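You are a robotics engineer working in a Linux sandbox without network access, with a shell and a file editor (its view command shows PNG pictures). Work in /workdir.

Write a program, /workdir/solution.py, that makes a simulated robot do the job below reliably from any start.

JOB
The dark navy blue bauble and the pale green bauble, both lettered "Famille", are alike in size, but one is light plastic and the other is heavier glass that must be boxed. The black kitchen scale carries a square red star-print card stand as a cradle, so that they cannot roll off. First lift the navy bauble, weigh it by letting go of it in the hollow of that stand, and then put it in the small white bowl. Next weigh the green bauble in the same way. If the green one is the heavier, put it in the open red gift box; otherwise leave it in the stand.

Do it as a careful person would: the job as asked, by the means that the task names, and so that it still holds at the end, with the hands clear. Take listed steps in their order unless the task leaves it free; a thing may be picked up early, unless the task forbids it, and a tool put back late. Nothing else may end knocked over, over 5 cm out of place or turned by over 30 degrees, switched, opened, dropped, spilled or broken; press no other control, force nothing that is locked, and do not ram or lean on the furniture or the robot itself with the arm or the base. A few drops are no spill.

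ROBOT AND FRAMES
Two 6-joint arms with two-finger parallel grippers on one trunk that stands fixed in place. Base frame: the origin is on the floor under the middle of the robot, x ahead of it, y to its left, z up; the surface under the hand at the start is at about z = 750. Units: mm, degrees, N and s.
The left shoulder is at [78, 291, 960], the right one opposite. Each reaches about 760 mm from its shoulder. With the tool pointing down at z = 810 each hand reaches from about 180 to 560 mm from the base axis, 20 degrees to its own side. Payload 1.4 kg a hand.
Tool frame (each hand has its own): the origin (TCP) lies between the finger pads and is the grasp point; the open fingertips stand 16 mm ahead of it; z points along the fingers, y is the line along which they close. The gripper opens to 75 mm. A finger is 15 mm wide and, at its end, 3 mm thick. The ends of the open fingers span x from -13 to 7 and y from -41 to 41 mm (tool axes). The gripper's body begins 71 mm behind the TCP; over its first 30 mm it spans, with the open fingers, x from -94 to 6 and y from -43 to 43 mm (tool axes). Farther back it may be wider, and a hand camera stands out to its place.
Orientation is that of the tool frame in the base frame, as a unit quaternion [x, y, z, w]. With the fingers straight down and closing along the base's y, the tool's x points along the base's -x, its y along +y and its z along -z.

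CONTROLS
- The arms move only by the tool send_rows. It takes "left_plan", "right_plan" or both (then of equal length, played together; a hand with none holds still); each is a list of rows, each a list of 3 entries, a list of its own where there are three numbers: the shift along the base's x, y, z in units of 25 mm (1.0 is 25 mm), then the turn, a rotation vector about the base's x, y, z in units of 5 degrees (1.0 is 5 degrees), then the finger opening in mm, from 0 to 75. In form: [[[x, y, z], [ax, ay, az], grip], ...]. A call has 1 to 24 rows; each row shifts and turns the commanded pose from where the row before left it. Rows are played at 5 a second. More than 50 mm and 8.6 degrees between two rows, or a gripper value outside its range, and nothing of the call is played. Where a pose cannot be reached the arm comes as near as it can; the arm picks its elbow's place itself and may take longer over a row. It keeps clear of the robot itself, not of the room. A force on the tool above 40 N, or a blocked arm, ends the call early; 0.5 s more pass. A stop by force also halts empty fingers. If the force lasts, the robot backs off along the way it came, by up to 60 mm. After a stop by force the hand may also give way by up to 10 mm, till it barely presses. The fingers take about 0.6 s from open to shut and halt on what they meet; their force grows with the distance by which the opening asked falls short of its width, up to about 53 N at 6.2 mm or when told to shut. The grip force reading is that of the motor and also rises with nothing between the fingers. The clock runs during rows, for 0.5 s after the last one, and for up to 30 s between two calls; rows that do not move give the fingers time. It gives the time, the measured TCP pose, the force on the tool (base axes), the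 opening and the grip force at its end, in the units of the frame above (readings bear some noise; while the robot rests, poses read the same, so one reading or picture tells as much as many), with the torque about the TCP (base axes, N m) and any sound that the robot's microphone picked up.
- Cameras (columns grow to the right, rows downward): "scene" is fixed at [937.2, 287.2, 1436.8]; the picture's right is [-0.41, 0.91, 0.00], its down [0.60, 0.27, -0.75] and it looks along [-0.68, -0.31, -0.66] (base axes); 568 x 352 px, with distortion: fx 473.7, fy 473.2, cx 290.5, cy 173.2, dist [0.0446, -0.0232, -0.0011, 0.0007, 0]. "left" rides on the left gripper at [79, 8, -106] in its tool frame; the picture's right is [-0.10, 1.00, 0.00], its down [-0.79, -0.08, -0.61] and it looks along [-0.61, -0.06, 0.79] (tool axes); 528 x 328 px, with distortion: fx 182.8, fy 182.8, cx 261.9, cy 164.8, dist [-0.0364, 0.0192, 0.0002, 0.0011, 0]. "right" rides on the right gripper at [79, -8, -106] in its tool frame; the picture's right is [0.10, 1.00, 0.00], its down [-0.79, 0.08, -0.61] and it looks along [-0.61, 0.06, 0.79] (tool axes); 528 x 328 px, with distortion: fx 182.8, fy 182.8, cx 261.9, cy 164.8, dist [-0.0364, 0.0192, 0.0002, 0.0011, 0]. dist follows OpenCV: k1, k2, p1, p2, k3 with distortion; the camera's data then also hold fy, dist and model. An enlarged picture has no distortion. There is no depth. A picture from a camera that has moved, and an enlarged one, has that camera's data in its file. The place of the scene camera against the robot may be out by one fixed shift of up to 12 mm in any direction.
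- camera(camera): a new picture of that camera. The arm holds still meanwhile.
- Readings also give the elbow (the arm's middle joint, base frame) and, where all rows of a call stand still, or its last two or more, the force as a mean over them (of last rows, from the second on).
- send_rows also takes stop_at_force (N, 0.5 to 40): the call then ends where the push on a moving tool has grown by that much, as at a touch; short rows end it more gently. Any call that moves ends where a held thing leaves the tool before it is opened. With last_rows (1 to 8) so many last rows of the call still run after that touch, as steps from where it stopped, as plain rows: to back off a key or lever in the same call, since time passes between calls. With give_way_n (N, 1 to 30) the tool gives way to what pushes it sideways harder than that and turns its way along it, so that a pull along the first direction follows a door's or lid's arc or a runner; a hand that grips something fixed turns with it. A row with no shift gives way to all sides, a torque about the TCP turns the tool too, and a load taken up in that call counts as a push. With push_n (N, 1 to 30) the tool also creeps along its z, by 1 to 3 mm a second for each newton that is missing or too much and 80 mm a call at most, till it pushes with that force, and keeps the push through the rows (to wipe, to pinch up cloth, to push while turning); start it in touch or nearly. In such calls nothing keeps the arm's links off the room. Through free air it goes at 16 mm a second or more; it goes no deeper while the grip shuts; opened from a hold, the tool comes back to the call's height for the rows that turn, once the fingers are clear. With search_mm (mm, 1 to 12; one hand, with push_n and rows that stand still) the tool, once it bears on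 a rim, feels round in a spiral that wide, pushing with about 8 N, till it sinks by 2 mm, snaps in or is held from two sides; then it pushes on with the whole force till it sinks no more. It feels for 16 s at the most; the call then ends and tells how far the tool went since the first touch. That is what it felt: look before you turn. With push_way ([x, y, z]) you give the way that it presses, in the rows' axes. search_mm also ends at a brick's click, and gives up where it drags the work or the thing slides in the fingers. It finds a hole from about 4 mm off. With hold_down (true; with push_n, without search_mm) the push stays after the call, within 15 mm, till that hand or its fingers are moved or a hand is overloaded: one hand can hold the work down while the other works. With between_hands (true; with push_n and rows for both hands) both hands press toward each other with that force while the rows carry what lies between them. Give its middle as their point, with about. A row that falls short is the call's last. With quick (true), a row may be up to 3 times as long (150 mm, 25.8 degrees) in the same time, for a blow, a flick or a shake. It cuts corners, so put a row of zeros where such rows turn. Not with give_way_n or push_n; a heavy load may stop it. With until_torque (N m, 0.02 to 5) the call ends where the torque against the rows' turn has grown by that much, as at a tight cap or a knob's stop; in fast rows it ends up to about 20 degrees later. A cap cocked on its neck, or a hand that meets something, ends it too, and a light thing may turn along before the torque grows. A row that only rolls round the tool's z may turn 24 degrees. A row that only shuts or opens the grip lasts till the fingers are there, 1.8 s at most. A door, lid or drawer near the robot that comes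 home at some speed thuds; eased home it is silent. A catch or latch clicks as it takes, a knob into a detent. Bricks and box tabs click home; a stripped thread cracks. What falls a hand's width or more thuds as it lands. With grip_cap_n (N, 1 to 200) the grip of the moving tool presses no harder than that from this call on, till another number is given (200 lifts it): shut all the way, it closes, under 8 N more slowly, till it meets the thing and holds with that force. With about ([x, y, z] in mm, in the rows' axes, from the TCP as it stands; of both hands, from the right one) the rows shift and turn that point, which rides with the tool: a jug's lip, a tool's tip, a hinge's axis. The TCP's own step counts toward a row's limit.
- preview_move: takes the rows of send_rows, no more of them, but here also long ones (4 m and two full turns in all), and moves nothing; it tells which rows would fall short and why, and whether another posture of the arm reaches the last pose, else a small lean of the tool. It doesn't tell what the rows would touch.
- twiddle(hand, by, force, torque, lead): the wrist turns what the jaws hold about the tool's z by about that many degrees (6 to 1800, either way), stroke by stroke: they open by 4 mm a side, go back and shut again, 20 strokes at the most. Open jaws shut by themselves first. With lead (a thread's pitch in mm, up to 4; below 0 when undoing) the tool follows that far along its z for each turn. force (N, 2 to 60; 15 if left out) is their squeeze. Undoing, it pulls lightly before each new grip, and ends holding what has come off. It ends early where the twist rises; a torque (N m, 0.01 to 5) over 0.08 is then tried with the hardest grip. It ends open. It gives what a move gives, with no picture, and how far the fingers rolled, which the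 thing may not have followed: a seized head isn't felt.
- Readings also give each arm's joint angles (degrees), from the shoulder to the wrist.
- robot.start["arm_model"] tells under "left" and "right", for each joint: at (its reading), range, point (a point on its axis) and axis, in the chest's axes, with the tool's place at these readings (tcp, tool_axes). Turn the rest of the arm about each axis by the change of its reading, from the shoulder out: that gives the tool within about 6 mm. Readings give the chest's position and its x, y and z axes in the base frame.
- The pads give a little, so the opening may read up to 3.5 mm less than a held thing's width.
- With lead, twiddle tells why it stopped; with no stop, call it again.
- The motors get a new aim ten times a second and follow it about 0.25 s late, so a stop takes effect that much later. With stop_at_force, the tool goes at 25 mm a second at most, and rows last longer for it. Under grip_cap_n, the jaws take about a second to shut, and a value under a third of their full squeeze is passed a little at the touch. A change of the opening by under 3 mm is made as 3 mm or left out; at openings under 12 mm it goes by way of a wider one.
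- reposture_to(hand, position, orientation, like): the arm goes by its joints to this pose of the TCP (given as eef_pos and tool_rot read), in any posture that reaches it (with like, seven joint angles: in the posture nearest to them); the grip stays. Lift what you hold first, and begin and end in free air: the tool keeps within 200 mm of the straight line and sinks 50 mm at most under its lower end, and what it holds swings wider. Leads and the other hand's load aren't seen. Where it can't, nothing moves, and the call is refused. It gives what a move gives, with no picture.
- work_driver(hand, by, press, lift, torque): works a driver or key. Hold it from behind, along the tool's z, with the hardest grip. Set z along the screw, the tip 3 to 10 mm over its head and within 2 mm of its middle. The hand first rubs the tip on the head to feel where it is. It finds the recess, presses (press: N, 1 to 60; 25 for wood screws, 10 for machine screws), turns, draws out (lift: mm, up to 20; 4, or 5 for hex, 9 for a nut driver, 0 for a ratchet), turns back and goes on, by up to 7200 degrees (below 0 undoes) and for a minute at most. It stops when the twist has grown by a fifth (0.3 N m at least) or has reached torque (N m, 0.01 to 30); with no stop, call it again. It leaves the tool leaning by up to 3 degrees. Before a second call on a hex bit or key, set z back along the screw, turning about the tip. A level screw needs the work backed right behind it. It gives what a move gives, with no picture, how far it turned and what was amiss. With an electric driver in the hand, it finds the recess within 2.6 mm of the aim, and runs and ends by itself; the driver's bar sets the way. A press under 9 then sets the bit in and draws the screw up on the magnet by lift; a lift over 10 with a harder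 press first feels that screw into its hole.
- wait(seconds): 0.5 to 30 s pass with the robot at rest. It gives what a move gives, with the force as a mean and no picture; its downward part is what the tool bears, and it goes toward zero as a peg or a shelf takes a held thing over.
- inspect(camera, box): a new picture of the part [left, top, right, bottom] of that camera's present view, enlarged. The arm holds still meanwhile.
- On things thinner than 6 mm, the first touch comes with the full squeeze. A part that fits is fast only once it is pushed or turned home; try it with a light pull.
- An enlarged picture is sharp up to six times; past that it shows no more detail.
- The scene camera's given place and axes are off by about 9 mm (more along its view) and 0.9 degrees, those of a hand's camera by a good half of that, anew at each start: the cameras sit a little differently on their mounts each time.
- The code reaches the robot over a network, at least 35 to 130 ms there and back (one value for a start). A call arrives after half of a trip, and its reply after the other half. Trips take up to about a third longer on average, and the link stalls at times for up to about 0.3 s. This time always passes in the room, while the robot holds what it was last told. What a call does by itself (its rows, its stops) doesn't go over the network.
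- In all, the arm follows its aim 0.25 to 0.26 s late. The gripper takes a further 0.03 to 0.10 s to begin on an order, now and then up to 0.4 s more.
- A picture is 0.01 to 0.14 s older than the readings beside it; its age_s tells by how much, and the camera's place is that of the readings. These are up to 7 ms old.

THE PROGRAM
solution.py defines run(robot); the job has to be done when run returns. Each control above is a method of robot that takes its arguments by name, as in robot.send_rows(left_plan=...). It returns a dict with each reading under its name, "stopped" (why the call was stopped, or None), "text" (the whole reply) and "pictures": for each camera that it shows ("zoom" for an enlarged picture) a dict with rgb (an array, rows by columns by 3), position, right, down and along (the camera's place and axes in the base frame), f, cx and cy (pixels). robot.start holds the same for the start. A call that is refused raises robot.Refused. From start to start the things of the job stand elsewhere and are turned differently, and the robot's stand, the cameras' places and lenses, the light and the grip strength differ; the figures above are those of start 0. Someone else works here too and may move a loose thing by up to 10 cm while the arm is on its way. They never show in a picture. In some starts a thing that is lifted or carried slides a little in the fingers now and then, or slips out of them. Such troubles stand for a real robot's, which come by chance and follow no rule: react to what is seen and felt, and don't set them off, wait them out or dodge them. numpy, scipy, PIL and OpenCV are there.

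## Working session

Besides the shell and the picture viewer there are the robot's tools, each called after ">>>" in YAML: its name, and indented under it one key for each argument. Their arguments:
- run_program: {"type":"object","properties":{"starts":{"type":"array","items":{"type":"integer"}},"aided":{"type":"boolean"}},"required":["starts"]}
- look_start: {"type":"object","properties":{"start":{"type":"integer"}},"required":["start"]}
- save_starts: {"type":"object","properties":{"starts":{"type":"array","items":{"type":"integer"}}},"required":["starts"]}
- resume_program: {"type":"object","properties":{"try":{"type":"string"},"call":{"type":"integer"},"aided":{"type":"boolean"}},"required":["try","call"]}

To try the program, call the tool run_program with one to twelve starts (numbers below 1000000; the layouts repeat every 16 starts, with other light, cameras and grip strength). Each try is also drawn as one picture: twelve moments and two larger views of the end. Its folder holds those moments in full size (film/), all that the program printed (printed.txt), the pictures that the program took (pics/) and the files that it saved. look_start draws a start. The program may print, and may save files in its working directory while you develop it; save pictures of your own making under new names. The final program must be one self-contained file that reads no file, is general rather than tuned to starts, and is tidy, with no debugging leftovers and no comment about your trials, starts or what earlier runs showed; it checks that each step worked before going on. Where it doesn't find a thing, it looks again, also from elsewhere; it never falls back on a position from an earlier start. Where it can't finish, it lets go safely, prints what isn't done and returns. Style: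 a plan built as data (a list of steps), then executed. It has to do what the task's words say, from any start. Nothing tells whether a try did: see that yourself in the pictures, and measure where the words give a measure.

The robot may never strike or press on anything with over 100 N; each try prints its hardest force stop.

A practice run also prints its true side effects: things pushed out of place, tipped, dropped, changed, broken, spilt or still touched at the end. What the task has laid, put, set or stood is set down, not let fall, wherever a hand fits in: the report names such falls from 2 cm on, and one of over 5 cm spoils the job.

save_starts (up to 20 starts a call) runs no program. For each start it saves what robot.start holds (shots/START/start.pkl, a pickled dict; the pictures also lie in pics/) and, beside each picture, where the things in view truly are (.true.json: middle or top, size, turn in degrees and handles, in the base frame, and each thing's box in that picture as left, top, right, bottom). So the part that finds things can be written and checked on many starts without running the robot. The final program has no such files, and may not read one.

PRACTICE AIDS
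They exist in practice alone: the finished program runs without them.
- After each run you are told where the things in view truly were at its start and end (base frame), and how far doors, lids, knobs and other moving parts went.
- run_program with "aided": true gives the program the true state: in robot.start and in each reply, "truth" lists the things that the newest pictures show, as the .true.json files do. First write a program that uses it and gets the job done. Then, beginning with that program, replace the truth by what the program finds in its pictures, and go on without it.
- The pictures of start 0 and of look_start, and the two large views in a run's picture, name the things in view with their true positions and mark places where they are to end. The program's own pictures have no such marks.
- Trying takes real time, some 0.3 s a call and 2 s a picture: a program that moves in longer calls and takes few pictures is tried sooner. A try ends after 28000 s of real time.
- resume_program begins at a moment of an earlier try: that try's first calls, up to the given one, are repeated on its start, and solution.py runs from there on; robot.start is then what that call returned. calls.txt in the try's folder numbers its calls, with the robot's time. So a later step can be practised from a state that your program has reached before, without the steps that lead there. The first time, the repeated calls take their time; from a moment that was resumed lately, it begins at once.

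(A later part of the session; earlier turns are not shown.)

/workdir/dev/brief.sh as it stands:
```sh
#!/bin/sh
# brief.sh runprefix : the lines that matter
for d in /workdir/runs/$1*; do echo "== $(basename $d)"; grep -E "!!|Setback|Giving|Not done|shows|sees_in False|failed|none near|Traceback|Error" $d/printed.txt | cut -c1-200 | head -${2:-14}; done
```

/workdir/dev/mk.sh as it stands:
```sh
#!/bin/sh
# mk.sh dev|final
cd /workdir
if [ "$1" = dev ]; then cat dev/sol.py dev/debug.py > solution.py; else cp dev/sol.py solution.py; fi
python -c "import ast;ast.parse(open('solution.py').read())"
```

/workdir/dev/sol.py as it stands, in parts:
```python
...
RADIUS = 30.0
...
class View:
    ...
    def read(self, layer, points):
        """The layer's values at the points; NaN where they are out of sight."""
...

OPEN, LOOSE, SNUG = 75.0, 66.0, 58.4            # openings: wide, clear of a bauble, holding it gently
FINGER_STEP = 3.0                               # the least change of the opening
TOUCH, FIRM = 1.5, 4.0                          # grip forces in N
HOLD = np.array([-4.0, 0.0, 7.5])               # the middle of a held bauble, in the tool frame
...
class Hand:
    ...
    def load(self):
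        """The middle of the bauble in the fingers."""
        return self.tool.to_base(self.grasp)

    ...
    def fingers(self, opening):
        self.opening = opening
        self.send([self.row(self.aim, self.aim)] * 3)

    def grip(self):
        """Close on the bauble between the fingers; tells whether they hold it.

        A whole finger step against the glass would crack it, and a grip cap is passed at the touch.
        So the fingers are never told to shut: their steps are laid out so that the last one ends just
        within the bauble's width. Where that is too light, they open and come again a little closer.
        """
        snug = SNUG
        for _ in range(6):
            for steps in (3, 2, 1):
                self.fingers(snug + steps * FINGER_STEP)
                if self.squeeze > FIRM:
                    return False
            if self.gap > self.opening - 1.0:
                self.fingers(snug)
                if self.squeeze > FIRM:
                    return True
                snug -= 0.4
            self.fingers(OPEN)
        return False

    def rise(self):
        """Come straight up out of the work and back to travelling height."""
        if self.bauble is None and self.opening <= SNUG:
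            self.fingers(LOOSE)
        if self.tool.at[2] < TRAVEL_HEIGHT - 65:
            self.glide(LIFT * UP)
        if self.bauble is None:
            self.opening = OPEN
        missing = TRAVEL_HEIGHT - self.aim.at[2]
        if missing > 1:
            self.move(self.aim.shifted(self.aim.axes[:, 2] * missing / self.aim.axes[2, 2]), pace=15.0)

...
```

>>> run_program:
  starts: [14,0,8,13]
  aided: true

```text
start 14: the program ran to its end; ended at 349 s after 326 calls; force stops 0; side effects: none; picture: runs/030_start14/film.png
truly, at the start (base frame, mm): bauble middle [541.0, 3.0, 814.0], turned -27.0 degrees; red star-print card stand top [381.0, 131.0, 785.0], turned -93.0 degrees; bead bowl top [344.0, 315.0, 754.0], turned -136.0 degrees; bauble middle [642.0, 5.0, 801.0], turned -32.0 degrees; gift box top [332.0, -63.0, 754.0], turned 79.0 degrees; bauble cap middle [443.0, -529.0, 830.0], turned -56.0 degrees; bauble middle [429.0, -522.0, 797.0], turned -56.0 degrees; star-print card stand middle [381.0, 131.0, 781.0], turned -90.0 degrees; kitchen scale middle [363.0, 130.0, 761.0], turned -90.0 degrees; eighteen euro price card middle [335.0, -498.0, 753.0], turned -86.0 degrees; speckled card stand middle [439.0, -510.0, 761.0], turned -89.0 degrees; acrylic disc middle [400.0, -406.0, 751.0], turned -70.0 degrees; kitchen scale tare button middle [277.0, 76.0, 774.0], slid to -0.0 (shut 0.0, open 2.0); weighing bowl middle [344.0, 315.0, 774.0], turned -136.0 degrees; bauble cap middle [549.0, -481.0, 831.0], turned -60.0 degrees; bauble cap middle [442.0, -645.0, 831.0], turned -64.0 degrees
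truly, at the end (base frame, mm): bauble middle [345.0, 316.0, 785.0], turned -26.0 degrees; red star-print card stand top [379.0, 136.0, 784.0], turned -93.0 degrees; bead bowl top [344.0, 315.0, 754.0], turned -137.0 degrees; bauble middle [334.0, -67.0, 782.0], turned -77.0 degrees; bauble cap middle [361.0, 348.0, 795.0], turned -26.0 degrees; weighing bowl middle [344.0, 315.0, 774.0], turned -137.0 degrees; wooden peg middle [263.0, -363.0, 746.0], turned -90.0 degrees; acrylic disc middle [367.0, -303.0, 751.0], turned -60.0 degrees; christmas disc price card middle [377.0, -184.0, 787.0], turned -72.0 degrees; acrylic disc middle [400.0, -406.0, 751.0], turned -70.0 degrees; eighteen euro price card middle [335.0, -498.0, 753.0], turned -86.0 degrees; star-print card stand middle [379.0, 135.0, 781.0], turned -90.0 degrees; acrylic disc middle [444.0, -237.0, 751.0], turned -52.0 degrees; acrylic disc middle [469.0, -341.0, 751.0], turned -62.0 degrees; bauble cap middle [443.0, -529.0, 830.0], turned -56.0 degrees; bauble middle [429.0, -522.0, 797.0], turned -56.0 degrees
truly, parts that move: kitchen scale tare button slides from 0 (shut) to 2 (open) mm: -0 at the start, -0 to -0 on the way, -0 at the end

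start 0: the program ran to its end; ended at 328 s after 318 calls; force stops 0; side effects: none; picture: runs/030_start0/film.png
truly, at the start (base frame, mm): bauble middle [541.0, -47.0, 814.0], turned -27.0 degrees; red star-print card stand top [381.0, 81.0, 785.0], turned -93.0 degrees; bead bowl top [368.0, 269.0, 754.0], turned 99.0 degrees; bauble middle [642.0, -45.0, 801.0], turned -32.0 degrees; gift box top [373.0, -99.0, 754.0], turned -7.0 degrees; gift box middle [373.0, -99.0, 786.0], turned -7.0 degrees; christmas disc price card middle [377.0, -234.0, 787.0], turned -72.0 degrees; kitchen scale tare button middle [277.0, 26.0, 774.0], slid to -0.0 (shut 0.0, open 2.0); star-print card stand middle [381.0, 81.0, 781.0], turned -90.0 degrees; kitchen scale middle [363.0, 80.0, 761.0], turned -90.0 degrees; weighing bowl middle [368.0, 269.0, 774.0], turned 99.0 degrees; acrylic disc middle [444.0, -287.0, 751.0], turned -52.0 degrees; bauble cap middle [557.0, -15.0, 823.0], turned -27.0 degrees; bauble middle [570.0, -153.0, 787.0], turned -32.0 degrees; bauble middle [553.0, -223.0, 790.0], turned -33.0 degrees; acrylic disc middle [367.0, -353.0, 751.0], turned -60.0 degrees
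truly, at the end (base frame, mm): bauble middle [362.0, 268.0, 783.0], turned -25.0 degrees; red star-print card stand top [384.0, 83.0, 785.0], turned -94.0 degrees; bead bowl top [368.0, 269.0, 754.0], turned 99.0 degrees; bauble middle [386.0, -102.0, 782.0], turned -62.0 degrees; bauble cap middle [377.0, 300.0, 773.0], turned -25.0 degrees; weighing bowl middle [368.0, 269.0, 774.0], turned 99.0 degrees; christmas disc price card middle [377.0, -234.0, 787.0], turned -72.0 degrees; acrylic disc middle [367.0, -353.0, 751.0], turned -60.0 degrees; wooden peg middle [263.0, -413.0, 746.0], turned -90.0 degrees; acrylic disc middle [444.0, -287.0, 751.0], turned -52.0 degrees; acrylic disc middle [400.0, -456.0, 751.0], turned -70.0 degrees; acrylic disc middle [469.0, -391.0, 751.0], turned -62.0 degrees; eighteen euro price card middle [335.0, -548.0, 753.0], turned -86.0 degrees; gift box middle [373.0, -100.0, 786.0], turned -8.0 degrees; bauble cap middle [443.0, -579.0, 830.0], turned -56.0 degrees; star-print card stand middle [384.0, 83.0, 781.0], turned -91.0 degrees
truly, parts that move: kitchen scale tare button slides from 0 (shut) to 2 (open) mm: -0 at the start, -0 to -0 on the way, -0 at the end

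start 8: the program ran to its end; ended at 306 s after 393 calls; force stops 0; side effects: none; picture: runs/030_start8/film.png
truly, at the start (base frame, mm): bauble middle [441.0, -46.0, 814.0], turned -27.0 degrees; red star-print card stand top [281.0, 81.0, 785.0], turned -93.0 degrees; bead bowl top [273.0, 263.0, 754.0], turned -29.0 degrees; bauble middle [542.0, -45.0, 801.0], turned -32.0 degrees; gift box top [248.0, -101.0, 754.0], turned 79.0 degrees; gift box middle [248.0, -101.0, 786.0], turned 79.0 degrees; bauble cap middle [464.0, 101.0, 795.0], turned -25.0 degrees; star-print card stand middle [281.0, 81.0, 781.0], turned -90.0 degrees; bauble cap middle [457.0, -15.0, 823.0], turned -27.0 degrees; christmas disc price card middle [277.0, -234.0, 787.0], turned -72.0 degrees; bauble middle [449.0, 70.0, 786.0], turned -25.0 degrees; weighing bowl middle [273.0, 263.0, 774.0], turned -29.0 degrees; kitchen scale middle [263.0, 80.0, 761.0], turned -90.0 degrees; bauble middle [470.0, -153.0, 787.0], turned -32.0 degrees; bauble cap middle [488.0, -123.0, 794.0], turned -32.0 degrees; bauble cap middle [473.0, -193.0, 797.0], turned -33.0 degrees
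truly, at the end (base frame, mm): bauble middle [273.0, 265.0, 785.0], turned -13.0 degrees; red star-print card stand top [280.0, 83.0, 784.0], turned -93.0 degrees; bead bowl top [273.0, 263.0, 754.0], turned -29.0 degrees; bauble middle [250.0, -82.0, 782.0], turned 8.0 degrees; bauble cap middle [280.0, 300.0, 796.0], turned -13.0 degrees; christmas disc price card middle [277.0, -234.0, 787.0], turned -72.0 degrees; weighing bowl middle [273.0, 263.0, 774.0], turned -29.0 degrees; acrylic disc middle [267.0, -353.0, 751.0], turned -60.0 degrees; acrylic disc middle [344.0, -287.0, 751.0], turned -52.0 degrees; acrylic disc middle [369.0, -391.0, 751.0], turned -62.0 degrees; bauble middle [454.0, -303.0, 789.0], turned -36.0 degrees; acrylic disc middle [300.0, -456.0, 751.0], turned -70.0 degrees; bauble cap middle [476.0, -273.0, 795.0], turned -36.0 degrees; wooden peg middle [163.0, -413.0, 746.0], turned -90.0 degrees; bauble middle [453.0, -223.0, 790.0], turned -33.0 degrees; bauble cap middle [511.0, -284.0, 831.0], turned -41.0 degrees
truly, parts that move: kitchen scale tare button slides from 0 (shut) to 2 (open) mm: -0 at the start, -0 to -0 on the way, -0 at the end

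start 13: the program ran to its end; ended at 265 s after 260 calls; force stops 0; side effects: fur bauble broken; fur bauble/cap was pushed out of place; picture: runs/030_start13/film.png
truly, at the start (base frame, mm): bauble middle [491.0, 4.0, 814.0], turned -27.0 degrees; red star-print card stand top [331.0, 131.0, 785.0], turned -93.0 degrees; bead bowl top [281.0, 339.0, 754.0], turned -121.0 degrees; bauble middle [592.0, 5.0, 801.0], turned -32.0 degrees; gift box top [281.0, -46.0, 754.0], turned -84.0 degrees; bauble cap middle [393.0, -529.0, 830.0], turned -56.0 degrees; bauble middle [379.0, -522.0, 797.0], turned -56.0 degrees; bauble cap middle [499.0, -481.0, 831.0], turned -60.0 degrees; speckled card stand middle [389.0, -510.0, 761.0], turned -89.0 degrees; bauble middle [491.0, -465.0, 797.0], turned -60.0 degrees; acrylic disc middle [350.0, -406.0, 751.0], turned -70.0 degrees; eighteen euro price card middle [285.0, -498.0, 753.0], turned -86.0 degrees; bauble cap middle [392.0, -645.0, 831.0], turned -64.0 degrees; bauble cap middle [495.0, -612.0, 831.0], turned -66.0 degrees; speckled card stand middle [502.0, -451.0, 761.0], turned -88.0 degrees; bauble middle [380.0, -638.0, 797.0], turned -64.0 degrees
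truly, at the end (base frame, mm): bauble middle [283.0, 341.0, 785.0], turned -28.0 degrees; red star-print card stand top [331.0, 133.0, 784.0], turned -92.0 degrees; bead bowl top [281.0, 339.0, 754.0], turned -121.0 degrees; bauble middle [7001.0, -16948.0, -60001.0], turned -37.0 degrees; bauble cap middle [300.0, 372.0, 796.0], turned -28.0 degrees; weighing bowl middle [281.0, 339.0, 774.0], turned -121.0 degrees; acrylic disc middle [317.0, -303.0, 751.0], turned -60.0 degrees; wooden peg middle [213.0, -363.0, 746.0], turned -90.0 degrees; christmas disc price card middle [327.0, -184.0, 787.0], turned -72.0 degrees; acrylic disc middle [350.0, -406.0, 751.0], turned -70.0 degrees; acrylic disc middle [419.0, -341.0, 751.0], turned -62.0 degrees; acrylic disc middle [394.0, -237.0, 751.0], turned -52.0 degrees; bauble cap middle [393.0, -529.0, 830.0], turned -56.0 degrees; eighteen euro price card middle [285.0, -498.0, 753.0], turned -86.0 degrees; bauble middle [379.0, -522.0, 797.0], turned -56.0 degrees; star-print card stand middle [331.0, 133.0, 781.0], turned -89.0 degrees
truly, parts that move: kitchen scale tare button slides from 0 (shut) to 2 (open) mm: -0 at the start, -0 to -0 on the way, -0 at the end
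```

```bash
cd /workdir && dev/brief.sh 030; echo; grep -h "fingers 6" runs/030*/printed.txt | tr -s ' ' | cut -c1-220; echo; grep -v "^ *$" runs/030_start13/printed.txt | tail -42 | cut -c1-210
```

```text
== 030_start0
With the navy bauble the scale shows 24 g.
With the green bauble the scale shows 28 g.
== 030_start13
With the navy bauble the scale shows 24 g.
With the green bauble the scale shows 28 g.
       fingers 67.4 -> 67.8/0.2       fingers 64.4 -> 64.9/0.0       fingers 61.4 -> 61.9/0.1   !! 252 250.2 stopped in row 3 (right hand): the held thing left the tool; the commanded pose is now the 
Giving up while trying to put the green bauble in the box: something was heard to break.
Not done: put the green bauble in the box; see that the green bauble is in the stand; see that the navy bauble is in the bowl.
== 030_start14
With the navy bauble the scale shows 24 g.
With the green bauble the scale shows 28 g.
== 030_start8
With the navy bauble the scale shows 24 g.
With the green bauble the scale shows 28 g.

 fingers 67.4 -> 67.0/0.0 fingers 64.4 -> 63.9/0.0 fingers 61.4 -> 60.9/0.0 fingers 58.4 -> 59.2/6.6
 fingers 67.4 -> 67.0/0.0 fingers 64.4 -> 63.9/0.2 fingers 61.4 -> 60.9/0.0 fingers 58.4 -> 59.2/6.8
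 fingers 67.0 -> 67.3/0.2
 fingers 67.4 -> 67.0/0.1 fingers 64.4 -> 63.9/0.0 fingers 61.4 -> 60.9/0.0 fingers 58.4 -> 59.2/5.9
 fingers 67.4 -> 67.0/0.0 fingers 64.4 -> 63.9/0.0 fingers 61.4 -> 60.9/0.1 fingers 58.4 -> 59.2/5.8
 fingers 62.0 -> 62.2/0.0
 fingers 67.4 -> 67.0/0.0 fingers 64.4 -> 63.9/0.1 fingers 61.4 -> 61.0/0.1 fingers 58.4 -> 59.3/6.6
 fingers 67.4 -> 67.0/0.0 fingers 64.4 -> 63.9/0.1 fingers 61.4 -> 61.0/0.0 fingers 58.4 -> 59.2/6.5
 fingers 67.0 -> 67.0/0.1
 fingers 67.4 -> 67.0/0.1 fingers 64.4 -> 63.9/0.1 fingers 61.4 -> 61.0/0.3 fingers 58.4 -> 59.2/7.0
 fingers 67.4 -> 67.8/0.2 fingers 64.4 -> 64.9/0.0 fingers 61.4 -> 61.9/0.1 !! 252 250.2 stopped in row 3 (right hand): the held thing left the tool; the commanded pose is now the measured one ['heard: crash']
 fingers 66.0 -> 66.0/0.1 glide [ 0. 0. 48.] -> [ -1 -2 -44] [ 1 0 -26] [ 0 -1 -14] [0 0 1] lead [ 1. 3.3 10.8]
 fingers 67.4 -> 67.1/0.0 fingers 64.4 -> 64.0/0.0 fingers 61.4 -> 60.8/0.0 fingers 58.4 -> 59.3/7.3
 fingers 67.4 -> 67.1/0.0 fingers 64.4 -> 64.0/0.1 fingers 61.4 -> 60.8/0.0 fingers 58.4 -> 59.3/7.6
 fingers 67.0 -> 67.5/0.0
 fingers 67.4 -> 67.1/0.1 fingers 64.4 -> 64.0/0.1 fingers 61.4 -> 60.8/0.0 fingers 58.4 -> 59.3/6.6
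 fingers 67.4 -> 67.1/0.1 fingers 64.4 -> 64.0/0.2 fingers 61.4 -> 60.8/0.0 fingers 58.4 -> 59.3/6.4
 fingers 62.0 -> 62.0/0.0
 fingers 67.4 -> 67.1/0.0 fingers 64.4 -> 64.0/0.2 fingers 61.4 -> 61.0/0.1 fingers 58.4 -> 59.4/6.8
 fingers 67.4 -> 67.1/0.1 fingers 64.4 -> 64.0/0.1 fingers 61.4 -> 61.0/0.1 fingers 58.4 -> 59.4/6.3
 fingers 67.0 -> 67.3/0.0
 fingers 67.4 -> 67.1/0.1 fingers 64.4 -> 64.0/0.1 fingers 61.4 -> 61.0/0.1 fingers 58.4 -> 59.2/6.2
 fingers 67.4 -> 67.1/0.0 fingers 64.4 -> 64.0/0.0 fingers 61.4 -> 61.0/0.1 fingers 58.4 -> 59.4/6.9
 fingers 62.0 -> 62.3/0.1

   [174 175.9] track r green bau [594.6   6.5 796.6] sup 0.99 tool [-4.9 -0.7  5.2] true [592.   5. 801.]
       fingers 67.4 -> 67.0/0.1       fingers 64.4 -> 63.9/0.1       fingers 61.4 -> 61.0/0.3       fingers 58.4 -> 59.2/7.0
     grasp [-4.5  0.1  5. ] fit [-4.5  0.1  5. ] sup 1.00 gap 59.2 ff 7.0
       glide [ 0.  0. 48.] -> [ -1 -1 -48] [ -5 -3 -33] [ 3 2 -3] [ 1 1 -4] [0 0 0] lead [0.2 1.7 9.4]
     grasp [-3.9 -0.4  4.3] fit [-3.9 -0.4  4.3] sup 1.00 gap 59.2 ff 6.0
   posture right [330.6 131.1 793.9] (30, 20)
   [190 193.9] spot r red card  [329.  132.5 793.8] sup 1.00 off [ -6.7 -11.  111.8] true [ -8.   -7.  116.5] at [329.  133.  791.5]
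   posture right [329.5 133.3 822.8] (30, 22)
   [194 195.4] spot r red card  [329.6 132.8 794.5] sup 1.00 off [-12.7 -12.3  99.8] true [-14.   -9.  104.5] at [329.  133.  791.5]
       glide [ 12.7  12.3 -43.8] -> [-10 -8 43] [-4 -1 17] [0 1 1] lead [ 1.1 -1.3 -8.8]
     grasp [-3.5  0.3  0.8] fit [-3.5  0.3  0.8] sup 1.00 gap 58.8 ff 4.3
   [199 200.5] track r red card  [330.9 132.1 793.4] sup 1.00 off [-2.7  2.  61.4] true [-3.   5.  62.5] at [329.  133.  791.5]
       glide [ 2.7 -2.  -5.4] -> [0 0 0] lead [ 0.7 -1.  -8.5]
     grasp [-4.7  0.5  4.4] fit [-4.7  0.5  4.4] sup 1.00 gap 58.8 ff 4.9
   [202 201.9] track r red card  [330.8 132.2 793.4] sup 1.00 off [ 2.7  1.3 52.9] true [ 0.   2.  56.5] at [329.  133.  791.5]
       glide [ -2.7  -1.3 -12.9] -> [ 1 0 -1] lead [-0.2 -1.1 -7.3]
     grasp [-4.2 -0.   3.3] fit [-4.2 -0.   3.3] sup 1.00 gap 58.8 ff 4.3
   [205 203.5] track r red card  [330.6 132.3 793.8] sup 1.00 off [ 0.9 -0.5 39.1] true [-1.   0.  42.5] at [329.  133.  791.5]
       glide [-0.9  0.5 -8.1] -> [0 0 1] lead [-0.2 -1.2 -8.3]
   [207 205.1] track r red card  [330.  132.6 793.6] sup 1.00 off [ 0.8  0.1 32.3] true [-1.   0.  35.5] at [329.  133.  791.5]
       glide [-0.8 -0.1 -3.3] -> [1 0 1] lead [-1.2 -1.  -9.1]
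       fingers 75.0 -> 75.0/0.1
       glide [ 0.  0. 48.] -> [ -3 -4 -47] [ 0  0 -26] [ 0  0 -15] [ 0 0 -3] [1 0 2] [0 0 2] [0 1 1] lead [-0.1  2.   4.6]
   sees_in True [ 0.5  0.8 24.3]
Done: lay the green bauble in the stand.
   posture right [290.9 134.7 823.5] (62, 18)
With the green bauble the scale shows 28 g.
Done: weigh the green bauble.
   posture right [331.7 135.9 817.8] (58, 22)
   [230 227.1] spot r green bau [332.9 136.4 812.7] sup 1.00 tool [ 20.3  -1.4 101.6] true [332. 138. 814.]
   posture right [332.9 136.4 812.7] (30, 22)
   [234 229.6] spot r green bau [332.3 137.4 816.4] sup 1.00 tool [ 26.9   2.7 101.1] true [332. 138. 814.]
       glide [-13.4  -4.3 -47.5] -> [10 4 34] [ 6 1 17] [ 3 0 10] [0 0 1] lead [-1.   2.3  4. ]
   [239 235.2] track r green bau [333.1 136.5 816.6] sup 1.00 tool [-5.  -0.9 62.8] true [332. 138. 814.]
       glide [ 11.8   5.6 -30.7] -> [-9 -2 30] [-5 1 14] [1 0 1] lead [ 0.8 -3.  -9.6]
   [243 239.7] track r green bau [336.  136.  814.8] sup 1.00 tool [-3.5 -2.  32.4] true [332. 138. 814.]
       glide [  8.9   3.  -23.1] -> [-4 -3 11] [-2 -3 -4] [2 2 0] [ 1 1 -1] lead [-0.6 -2.  -4.4]
   [248 244.9] track r green bau [335.1 137.2 816. ] sup 1.00 tool [-3.  1.  5.] true [332. 138. 814.]
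       fingers 67.4 -> 67.8/0.2       fingers 64.4 -> 64.9/0.0       fingers 61.4 -> 61.9/0.1   !! 252 250.2 stopped in row 3 (right hand): the held thing left the tool; the commanded pose is now the measured o
Giving up while trying to put the green bauble in the box: something was heard to break.
       fingers 66.0 -> 66.0/0.1       glide [ 0.  0. 48.] -> [ -1 -2 -44] [ 1  0 -26] [ 0 -1 -14] [0 0 1] lead [ 1.   3.3 10.8]
Not done: put the green bauble in the box; see that the green bauble is in the stand; see that the navy bauble is in the bowl.
```

View /workdir/runs/030_start13/film.png

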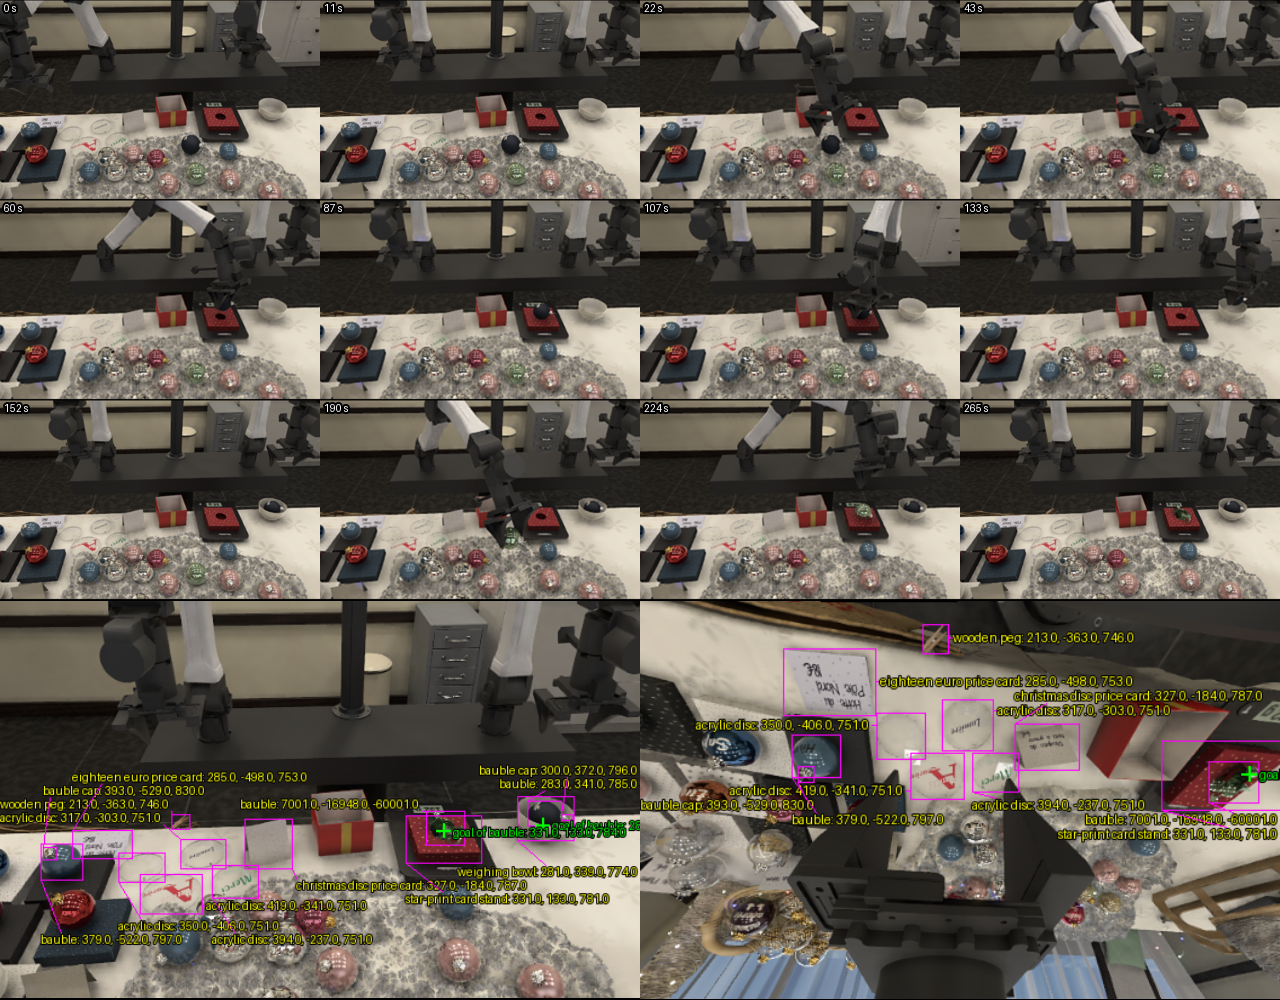

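```bash
cd /workdir && ls runs/030_start13 runs/030_start13/film | head -40; python - <<'EOF'
from PIL import Image
ims=[Image.open(f'runs/030_start{k}/film.png').crop((0,600,640,1000)) for k in (14,8)]
o=Image.new('RGB',(1280,400))
for i,im in enumerate(ims): o.paste(im,(640*i,0))
o.save('dev/m1.png')
EOF
python - <<'EOF'
import json,glob
for f in sorted(glob.glob('/workdir/shots/*/pics/*scene.true.json'))[:3]:
    t=json.load(open(f)); print(f, [k for k in t] if isinstance(t,dict) else type(t))
    th=t['things'] if isinstance(t,dict) else t
    for x in th:
        if 'goal' in json.dumps(x).lower(): print('  ',x)
EOF
```

```text
runs/030_start13:
calls.txt
film
film.png
fits.pkl
pics
printed.txt
solution.py

runs/030_start13/film:
00_0s.png
01_11s.png
02_22s.png
03_43s.png
04_60s.png
05_87s.png
06_107s.png
07_133s.png
08_152s.png
09_190s.png
10_224s.png
11_265s.png
/workdir/shots/0/pics/000_scene.true.json ['time_s', 'things']
/workdir/shots/1/pics/000_scene.true.json ['time_s', 'things']
/workdir/shots/10/pics/000_scene.true.json ['time_s', 'things']
```

View /workdir/dev/m1.png

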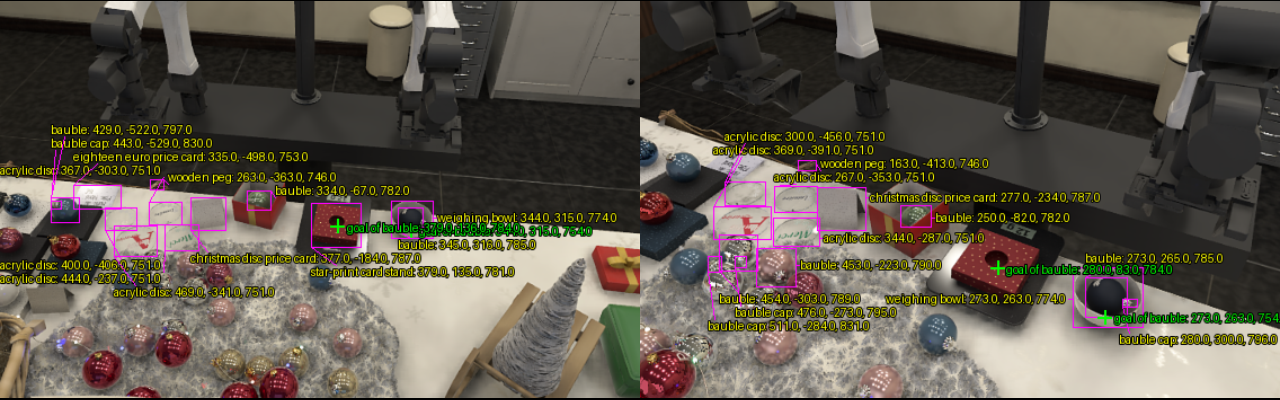

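View /workdir/start0/pics/000_scene.png

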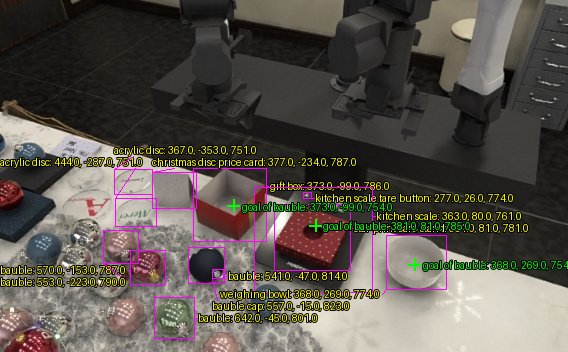

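```bash
cd /workdir && sed -n '246,253p;173,178p;207,212p' runs/030_start13/calls.txt; grep -h "fingers 7" runs/030*/printed.txt | tr -s ' ' | cut -c1-60
```

```text
173 175.9 s send_rows
174 175.9 s inspect
175 177.4 s send_rows
176 178.6 s send_rows
177 179.7 s send_rows
178 180.9 s send_rows
207 205.2 s inspect
208 206.4 s send_rows
209 207.8 s send_rows
210 209.2 s send_rows
211 210.8 s send_rows
212 212.1 s send_rows
246 243.7 s send_rows
247 244.9 s send_rows
248 245.0 s inspect
249 246.2 s send_rows
250 247.4 s send_rows
251 248.6 s send_rows
252 250.2 s send_rows
253 251.6 s send_rows
 fingers 75.0 -> 75.1/0.2
 fingers 75.0 -> 75.1/0.0
 fingers 75.0 -> 75.0/0.0
 fingers 75.0 -> 75.0/0.1
 fingers 75.0 -> 74.9/0.1
 fingers 75.0 -> 74.9/0.1
 fingers 75.0 -> 75.0/0.1
 fingers 75.0 -> 75.0/0.1
```

```bash
cd /workdir && grep -n "fingers 67.4" -B1 runs/030_start13/printed.txt | cut -c1-110 | head -8; cat > solution.py <<'EOF'
import collections
def run(robot):
    Z = [0, 0, 0]
    def go(g, n=3, **k):
        r = robot.send_rows(right_plan=[[Z, Z, g]] * n, **k)
        return r['right_finger_gap'], r['right_finger_force']
    for first in (67.4, 67.8, 68.2, 68.6, 67.0, 66.6):
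        out = []
        for t in range(25):
            go(75); a = go(first); go(64.4); b = go(61.4); c = go(58.4)
            out.append((a[0], b[0], c[0], round(c[1])))
        print('first', first, sorted(collections.Counter(out).items()))
    for pre in (62.6, 62.2, 61.8, 61.0, 60.6):
        out = []
        for t in range(20):
            go(75); a = go(pre + 6); go(pre + 3); b = go(pre); c = go(pre - 3)
            out.append((b[0], c[0], round(c[1])))
        print('exact', pre, sorted(collections.Counter(out).items()))
    print(' ' * 3000)
EOF
```

```text
19-   [40 37.9] track r navy baub [492.7   2.2 810.6] sup 1.00 tool [-3.8  0.4  7.7] true [491.   4. 814.]
20:       fingers 67.4 -> 67.0/0.0       fingers 64.4 -> 63.9/0.1       fingers 61.4 -> 61.0/0.1       fingers
--
53-   [107 106.8] track l navy baub [331.6 132.9 811.1] sup 1.00 tool [-4.  -0.2  6.1] true [332. 134. 815.]
54:       fingers 67.4 -> 67.0/0.0       fingers 64.4 -> 63.9/0.1       fingers 61.4 -> 61.0/0.0       fingers
--
85-   [174 175.9] track r green bau [594.6   6.5 796.6] sup 0.99 tool [-4.9 -0.7  5.2] true [592.   5. 801.]
86:       fingers 67.4 -> 67.0/0.1       fingers 64.4 -> 63.9/0.1       fingers 61.4 -> 61.0/0.3       fingers
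```

>>> resume_program:
  try: "030_start13"
  call: 40

```text
start 13: the program ran to its end; ended at 1611 s after 1250 calls; force stops 0; side effects: fur bauble is still touched; picture: runs/031_start13/film.png
truly, at the start (base frame, mm): bauble middle [491.0, 4.0, 814.0], turned -27.0 degrees; red star-print card stand top [331.0, 131.0, 785.0], turned -93.0 degrees; bead bowl top [281.0, 339.0, 754.0], turned -121.0 degrees; bauble middle [592.0, 5.0, 801.0], turned -32.0 degrees; gift box top [281.0, -46.0, 754.0], turned -84.0 degrees; bauble cap middle [393.0, -529.0, 830.0], turned -56.0 degrees; bauble middle [379.0, -522.0, 797.0], turned -56.0 degrees; bauble cap middle [499.0, -481.0, 831.0], turned -60.0 degrees; speckled card stand middle [389.0, -510.0, 761.0], turned -89.0 degrees; bauble middle [491.0, -465.0, 797.0], turned -60.0 degrees; acrylic disc middle [350.0, -406.0, 751.0], turned -70.0 degrees; eighteen euro price card middle [285.0, -498.0, 753.0], turned -86.0 degrees; bauble cap middle [392.0, -645.0, 831.0], turned -64.0 degrees; bauble cap middle [495.0, -612.0, 831.0], turned -66.0 degrees; speckled card stand middle [502.0, -451.0, 761.0], turned -88.0 degrees; bauble middle [380.0, -638.0, 797.0], turned -64.0 degrees
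truly, at the end (base frame, mm): bauble middle [492.0, 3.0, 814.0], turned -38.0 degrees; red star-print card stand top [331.0, 131.0, 785.0], turned -93.0 degrees; bead bowl top [281.0, 339.0, 754.0], turned -121.0 degrees; bauble middle [592.0, 5.0, 801.0], turned -32.0 degrees; gift box top [281.0, -46.0, 754.0], turned -84.0 degrees; bauble cap middle [523.0, 21.0, 822.0], turned -38.0 degrees; bauble cap middle [538.0, -73.0, 794.0], turned -32.0 degrees; bauble middle [520.0, -103.0, 787.0], turned -32.0 degrees; bauble middle [499.0, 120.0, 786.0], turned -25.0 degrees; bauble cap middle [610.0, 35.0, 810.0], turned -32.0 degrees; bauble middle [614.0, -77.0, 788.0], turned -52.0 degrees; bauble cap middle [523.0, -143.0, 797.0], turned -33.0 degrees; bauble cap middle [514.0, 151.0, 795.0], turned -25.0 degrees; bauble middle [607.0, 93.0, 788.0], turned -51.0 degrees; bauble middle [568.0, -146.0, 787.0], turned -87.0 degrees; bauble cap middle [629.0, -95.0, 816.0], turned -52.0 degrees
truly, parts that move: kitchen scale tare button slides from 0 (shut) to 2 (open) mm: -0 at the start, -0 to -0 on the way, -0 at the end
```

```bash
cd /workdir && cat runs/031_start13/printed.txt | tr -s ' ' | cut -c1-420
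```

```text
first 67.4 [((67.0, 61.0, 59.2, 7), 1), ((67.0, 61.0, 59.3, 7), 18), ((67.0, 61.0, 59.3, 8), 6)]
first 67.8 [((68.0, 61.0, 59.2, 7), 3), ((68.0, 61.0, 59.3, 6), 1), ((68.0, 61.0, 59.3, 7), 18), ((68.0, 61.0, 59.3, 8), 3)]
first 68.2 [((68.0, 61.0, 59.2, 6), 1), ((68.0, 61.0, 59.2, 7), 5), ((68.0, 61.0, 59.2, 8), 1), ((68.0, 61.0, 59.3, 7), 17), ((68.0, 61.0, 59.3, 8), 1)]
first 68.6 [((69.0, 61.0, 59.2, 7), 3), ((69.0, 61.0, 59.3, 6), 3), ((69.0, 61.0, 59.3, 7), 14), ((69.0, 61.0, 59.3, 8), 5)]
first 67.0 [((67.0, 61.0, 59.2, 7), 4), ((67.0, 61.0, 59.3, 6), 1), ((67.0, 61.0, 59.3, 7), 16), ((67.0, 61.0, 59.3, 8), 4)]
first 66.6 [((67.0, 61.0, 59.2, 6), 2), ((67.0, 61.0, 59.2, 7), 5), ((67.0, 61.0, 59.3, 6), 1), ((67.0, 61.0, 59.3, 7), 15), ((67.0, 61.0, 59.3, 8), 2)]
exact 62.6 [((63.1, 60.0, 0), 17), ((63.1, 60.0, 1), 3)]
exact 62.2 [((61.7, 59.5, 4), 1), ((61.9, 59.5, 4), 2), ((62.1, 59.5, 3), 2), ((62.1, 59.7, 3), 7), ((62.6, 58.7, 53), 1), ((62.6, 58.8, 53), 1), ((62.6, 58.8, 54), 1), ((62.6, 59.0, 12), 3), ((62.6, 59.0, 13), 2)]
exact 61.8 [((61.5, 59.3, 5), 1), ((61.9, 59.5, 3), 3), ((61.9, 59.5, 4), 6), ((62.1, 58.8, 55), 8), ((62.1, 58.8, 56), 2)]
exact 61.0 [((60.9, 59.2, 7), 1), ((61.0, 59.2, 6), 3), ((61.0, 59.2, 7), 16)]
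exact 60.6 [((60.9, 58.8, 14), 10), ((60.9, 58.8, 15), 7), ((60.9, 58.8, 16), 2), ((61.0, 58.8, 14), 1)]
 
```

```bash
cd /workdir && cat > solution.py <<'EOF'
import collections
def run(robot):
    Z = [0, 0, 0]
    class Broke(Exception): pass
    def go(g, n=3, **k):
        r = robot.send_rows(right_plan=[[Z, Z, g]] * n, **k)
        if 'crash' in r['text']: print('BROKE', g, r['right_finger_gap'], r['right_finger_force']); raise Broke
        return r['right_finger_gap'], r['right_finger_force']
    print('start gap', robot.start['right_finger_gap'])
    try:
      for name, wide, first, count in (('67 from 75', 75, 67, 60), ('68 from 75', 75, 68, 60), ('67 from hold', None, 67, 60), ('68 from hold', None, 68, 40), ('66 from 75', 75, 66, 30)):
        out = []
        try:
          for t in range(count):
            if wide and (t or name != '67 from 75'): go(wide)
            a = go(first); a = go(a[0] - 2.2); b = go(a[0] - 2.2); c = go(b[0] - 2.2)
            out.append((round(b[0] * 2) / 2, round(c[1])))
        finally: print(name, len(out), sorted(collections.Counter(out).items()))
    except Broke: pass
    print(' ' * 3000)
EOF
```

```text
(no output)
```

>>> resume_program:
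  try: "030_start13"
  call: 248

```text
start 13: the program ran to its end; ended at 1678 s after 1149 calls; force stops 0; side effects: fur bauble is still touched; picture: runs/032_start13/film.png
truly, at the start (base frame, mm): bauble middle [491.0, 4.0, 814.0], turned -27.0 degrees; red star-print card stand top [331.0, 131.0, 785.0], turned -93.0 degrees; bead bowl top [281.0, 339.0, 754.0], turned -121.0 degrees; bauble middle [592.0, 5.0, 801.0], turned -32.0 degrees; gift box top [281.0, -46.0, 754.0], turned -84.0 degrees; bauble cap middle [393.0, -529.0, 830.0], turned -56.0 degrees; bauble middle [379.0, -522.0, 797.0], turned -56.0 degrees; bauble cap middle [499.0, -481.0, 831.0], turned -60.0 degrees; speckled card stand middle [389.0, -510.0, 761.0], turned -89.0 degrees; bauble middle [491.0, -465.0, 797.0], turned -60.0 degrees; acrylic disc middle [350.0, -406.0, 751.0], turned -70.0 degrees; eighteen euro price card middle [285.0, -498.0, 753.0], turned -86.0 degrees; bauble cap middle [392.0, -645.0, 831.0], turned -64.0 degrees; bauble cap middle [495.0, -612.0, 831.0], turned -66.0 degrees; speckled card stand middle [502.0, -451.0, 761.0], turned -88.0 degrees; bauble middle [380.0, -638.0, 797.0], turned -64.0 degrees
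truly, at the end (base frame, mm): bauble middle [282.0, 340.0, 784.0], turned -29.0 degrees; red star-print card stand top [332.0, 132.0, 785.0], turned -93.0 degrees; bead bowl top [283.0, 342.0, 754.0], turned -119.0 degrees; bauble middle [333.0, 135.0, 814.0], turned -35.0 degrees; gift box top [281.0, -46.0, 754.0], turned -84.0 degrees; star-print card stand middle [332.0, 132.0, 781.0], turned -90.0 degrees; bauble cap middle [352.0, 165.0, 802.0], turned -35.0 degrees; kitchen scale middle [313.0, 130.0, 761.0], turned -90.0 degrees; kitchen scale tare button middle [226.0, 76.0, 774.0], slid to -0.0 (shut 0.0, open 2.0); bauble middle [499.0, 120.0, 786.0], turned -25.0 degrees; bauble cap middle [514.0, 151.0, 795.0], turned -25.0 degrees; gift box middle [281.0, -46.0, 786.0], turned -84.0 degrees; bauble cap middle [299.0, 372.0, 778.0], turned -29.0 degrees; weighing bowl middle [283.0, 342.0, 774.0], turned -119.0 degrees; bauble middle [607.0, 93.0, 788.0], turned -51.0 degrees; bauble cap middle [538.0, -73.0, 794.0], turned -32.0 degrees
truly, parts that move: kitchen scale tare button slides from 0 (shut) to 2 (open) mm: -0 at the start, -0 to -0 on the way, -0 at the end
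```

```bash
cd /workdir && cat runs/032_start13/printed.txt | tr -s ' ' | cut -c1-420
```

```text
start gap 75.0
67 from 75 60 [((61.0, 5), 12), ((61.0, 6), 43), ((61.0, 7), 5)]
68 from 75 60 [((62.0, 2), 56), ((62.0, 3), 4)]
67 from hold 60 [((61.0, 5), 22), ((61.0, 6), 37), ((61.5, 4), 1)]
68 from hold 40 [((61.5, 3), 8), ((61.5, 4), 5), ((62.0, 1), 5), ((62.0, 2), 9), ((62.5, 0), 1), ((62.5, 1), 12)]
66 from 75 30 [((59.5, 11), 21), ((59.5, 12), 5), ((60.0, 10), 1), ((60.0, 11), 2), ((60.0, 12), 1)]
 
```

```bash
cd /workdir && cat > /tmp/ed.py <<'EOF'
p='/workdir/dev/sol.py'; s=open(p).read()
def rep(a,b,n=1):
    global s
    assert s.count(a)==n,(a,s.count(a))
    s=s.replace(a,b)
rep('''OPEN, LOOSE, SNUG = 75.0, 66.0, 58.4            # openings: wide, clear of a bauble, holding it gently
FINGER_STEP = 3.0                               # the least change of the opening
''','''OPEN, LOOSE = 75.0, 67.0                        # openings: wide, and three steps from holding a bauble
NUDGE = 2.2                                     # asks for one step of the fingers, and for no more
''')
a=s.index('        snug = SNUG\n'); b=s.index('    def rise(self)')
s=s[:a]+'''        for start in (LOOSE, LOOSE - 1, LOOSE - 2):
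            self.fingers(start)
            for _ in range(3):
                if self.squeeze > TOUCH:
                    return False
                self.fingers(self.gap - NUDGE)
            if self.squeeze > FIRM:
                return True
            self.fingers(OPEN)
        return False

'''+s[b:]
rep('''        A whole finger step against the glass would crack it, and a grip cap is passed at the touch.
        So the fingers are never told to shut: their steps are laid out so that the last one ends just
        within the bauble's width. Where that is too light, they open and come again a little closer.
''','''        The fingers move in steps of 3 mm. A whole step against the glass would crack it, and a grip cap
        is passed at the touch. So they are never told to shut: their steps are laid out so that the last
        one ends just within the bauble's width. Where that is too light, they come again a little closer.
''')
rep("if self.bauble is None and self.opening <= SNUG:","if self.bauble is None and self.opening < 2 * RADIUS:")
open(p,'w').write(s)
EOF
python /tmp/ed.py && grep -n SNUG dev/sol.py; dev/mk.sh dev
```

```text
(no output)
```

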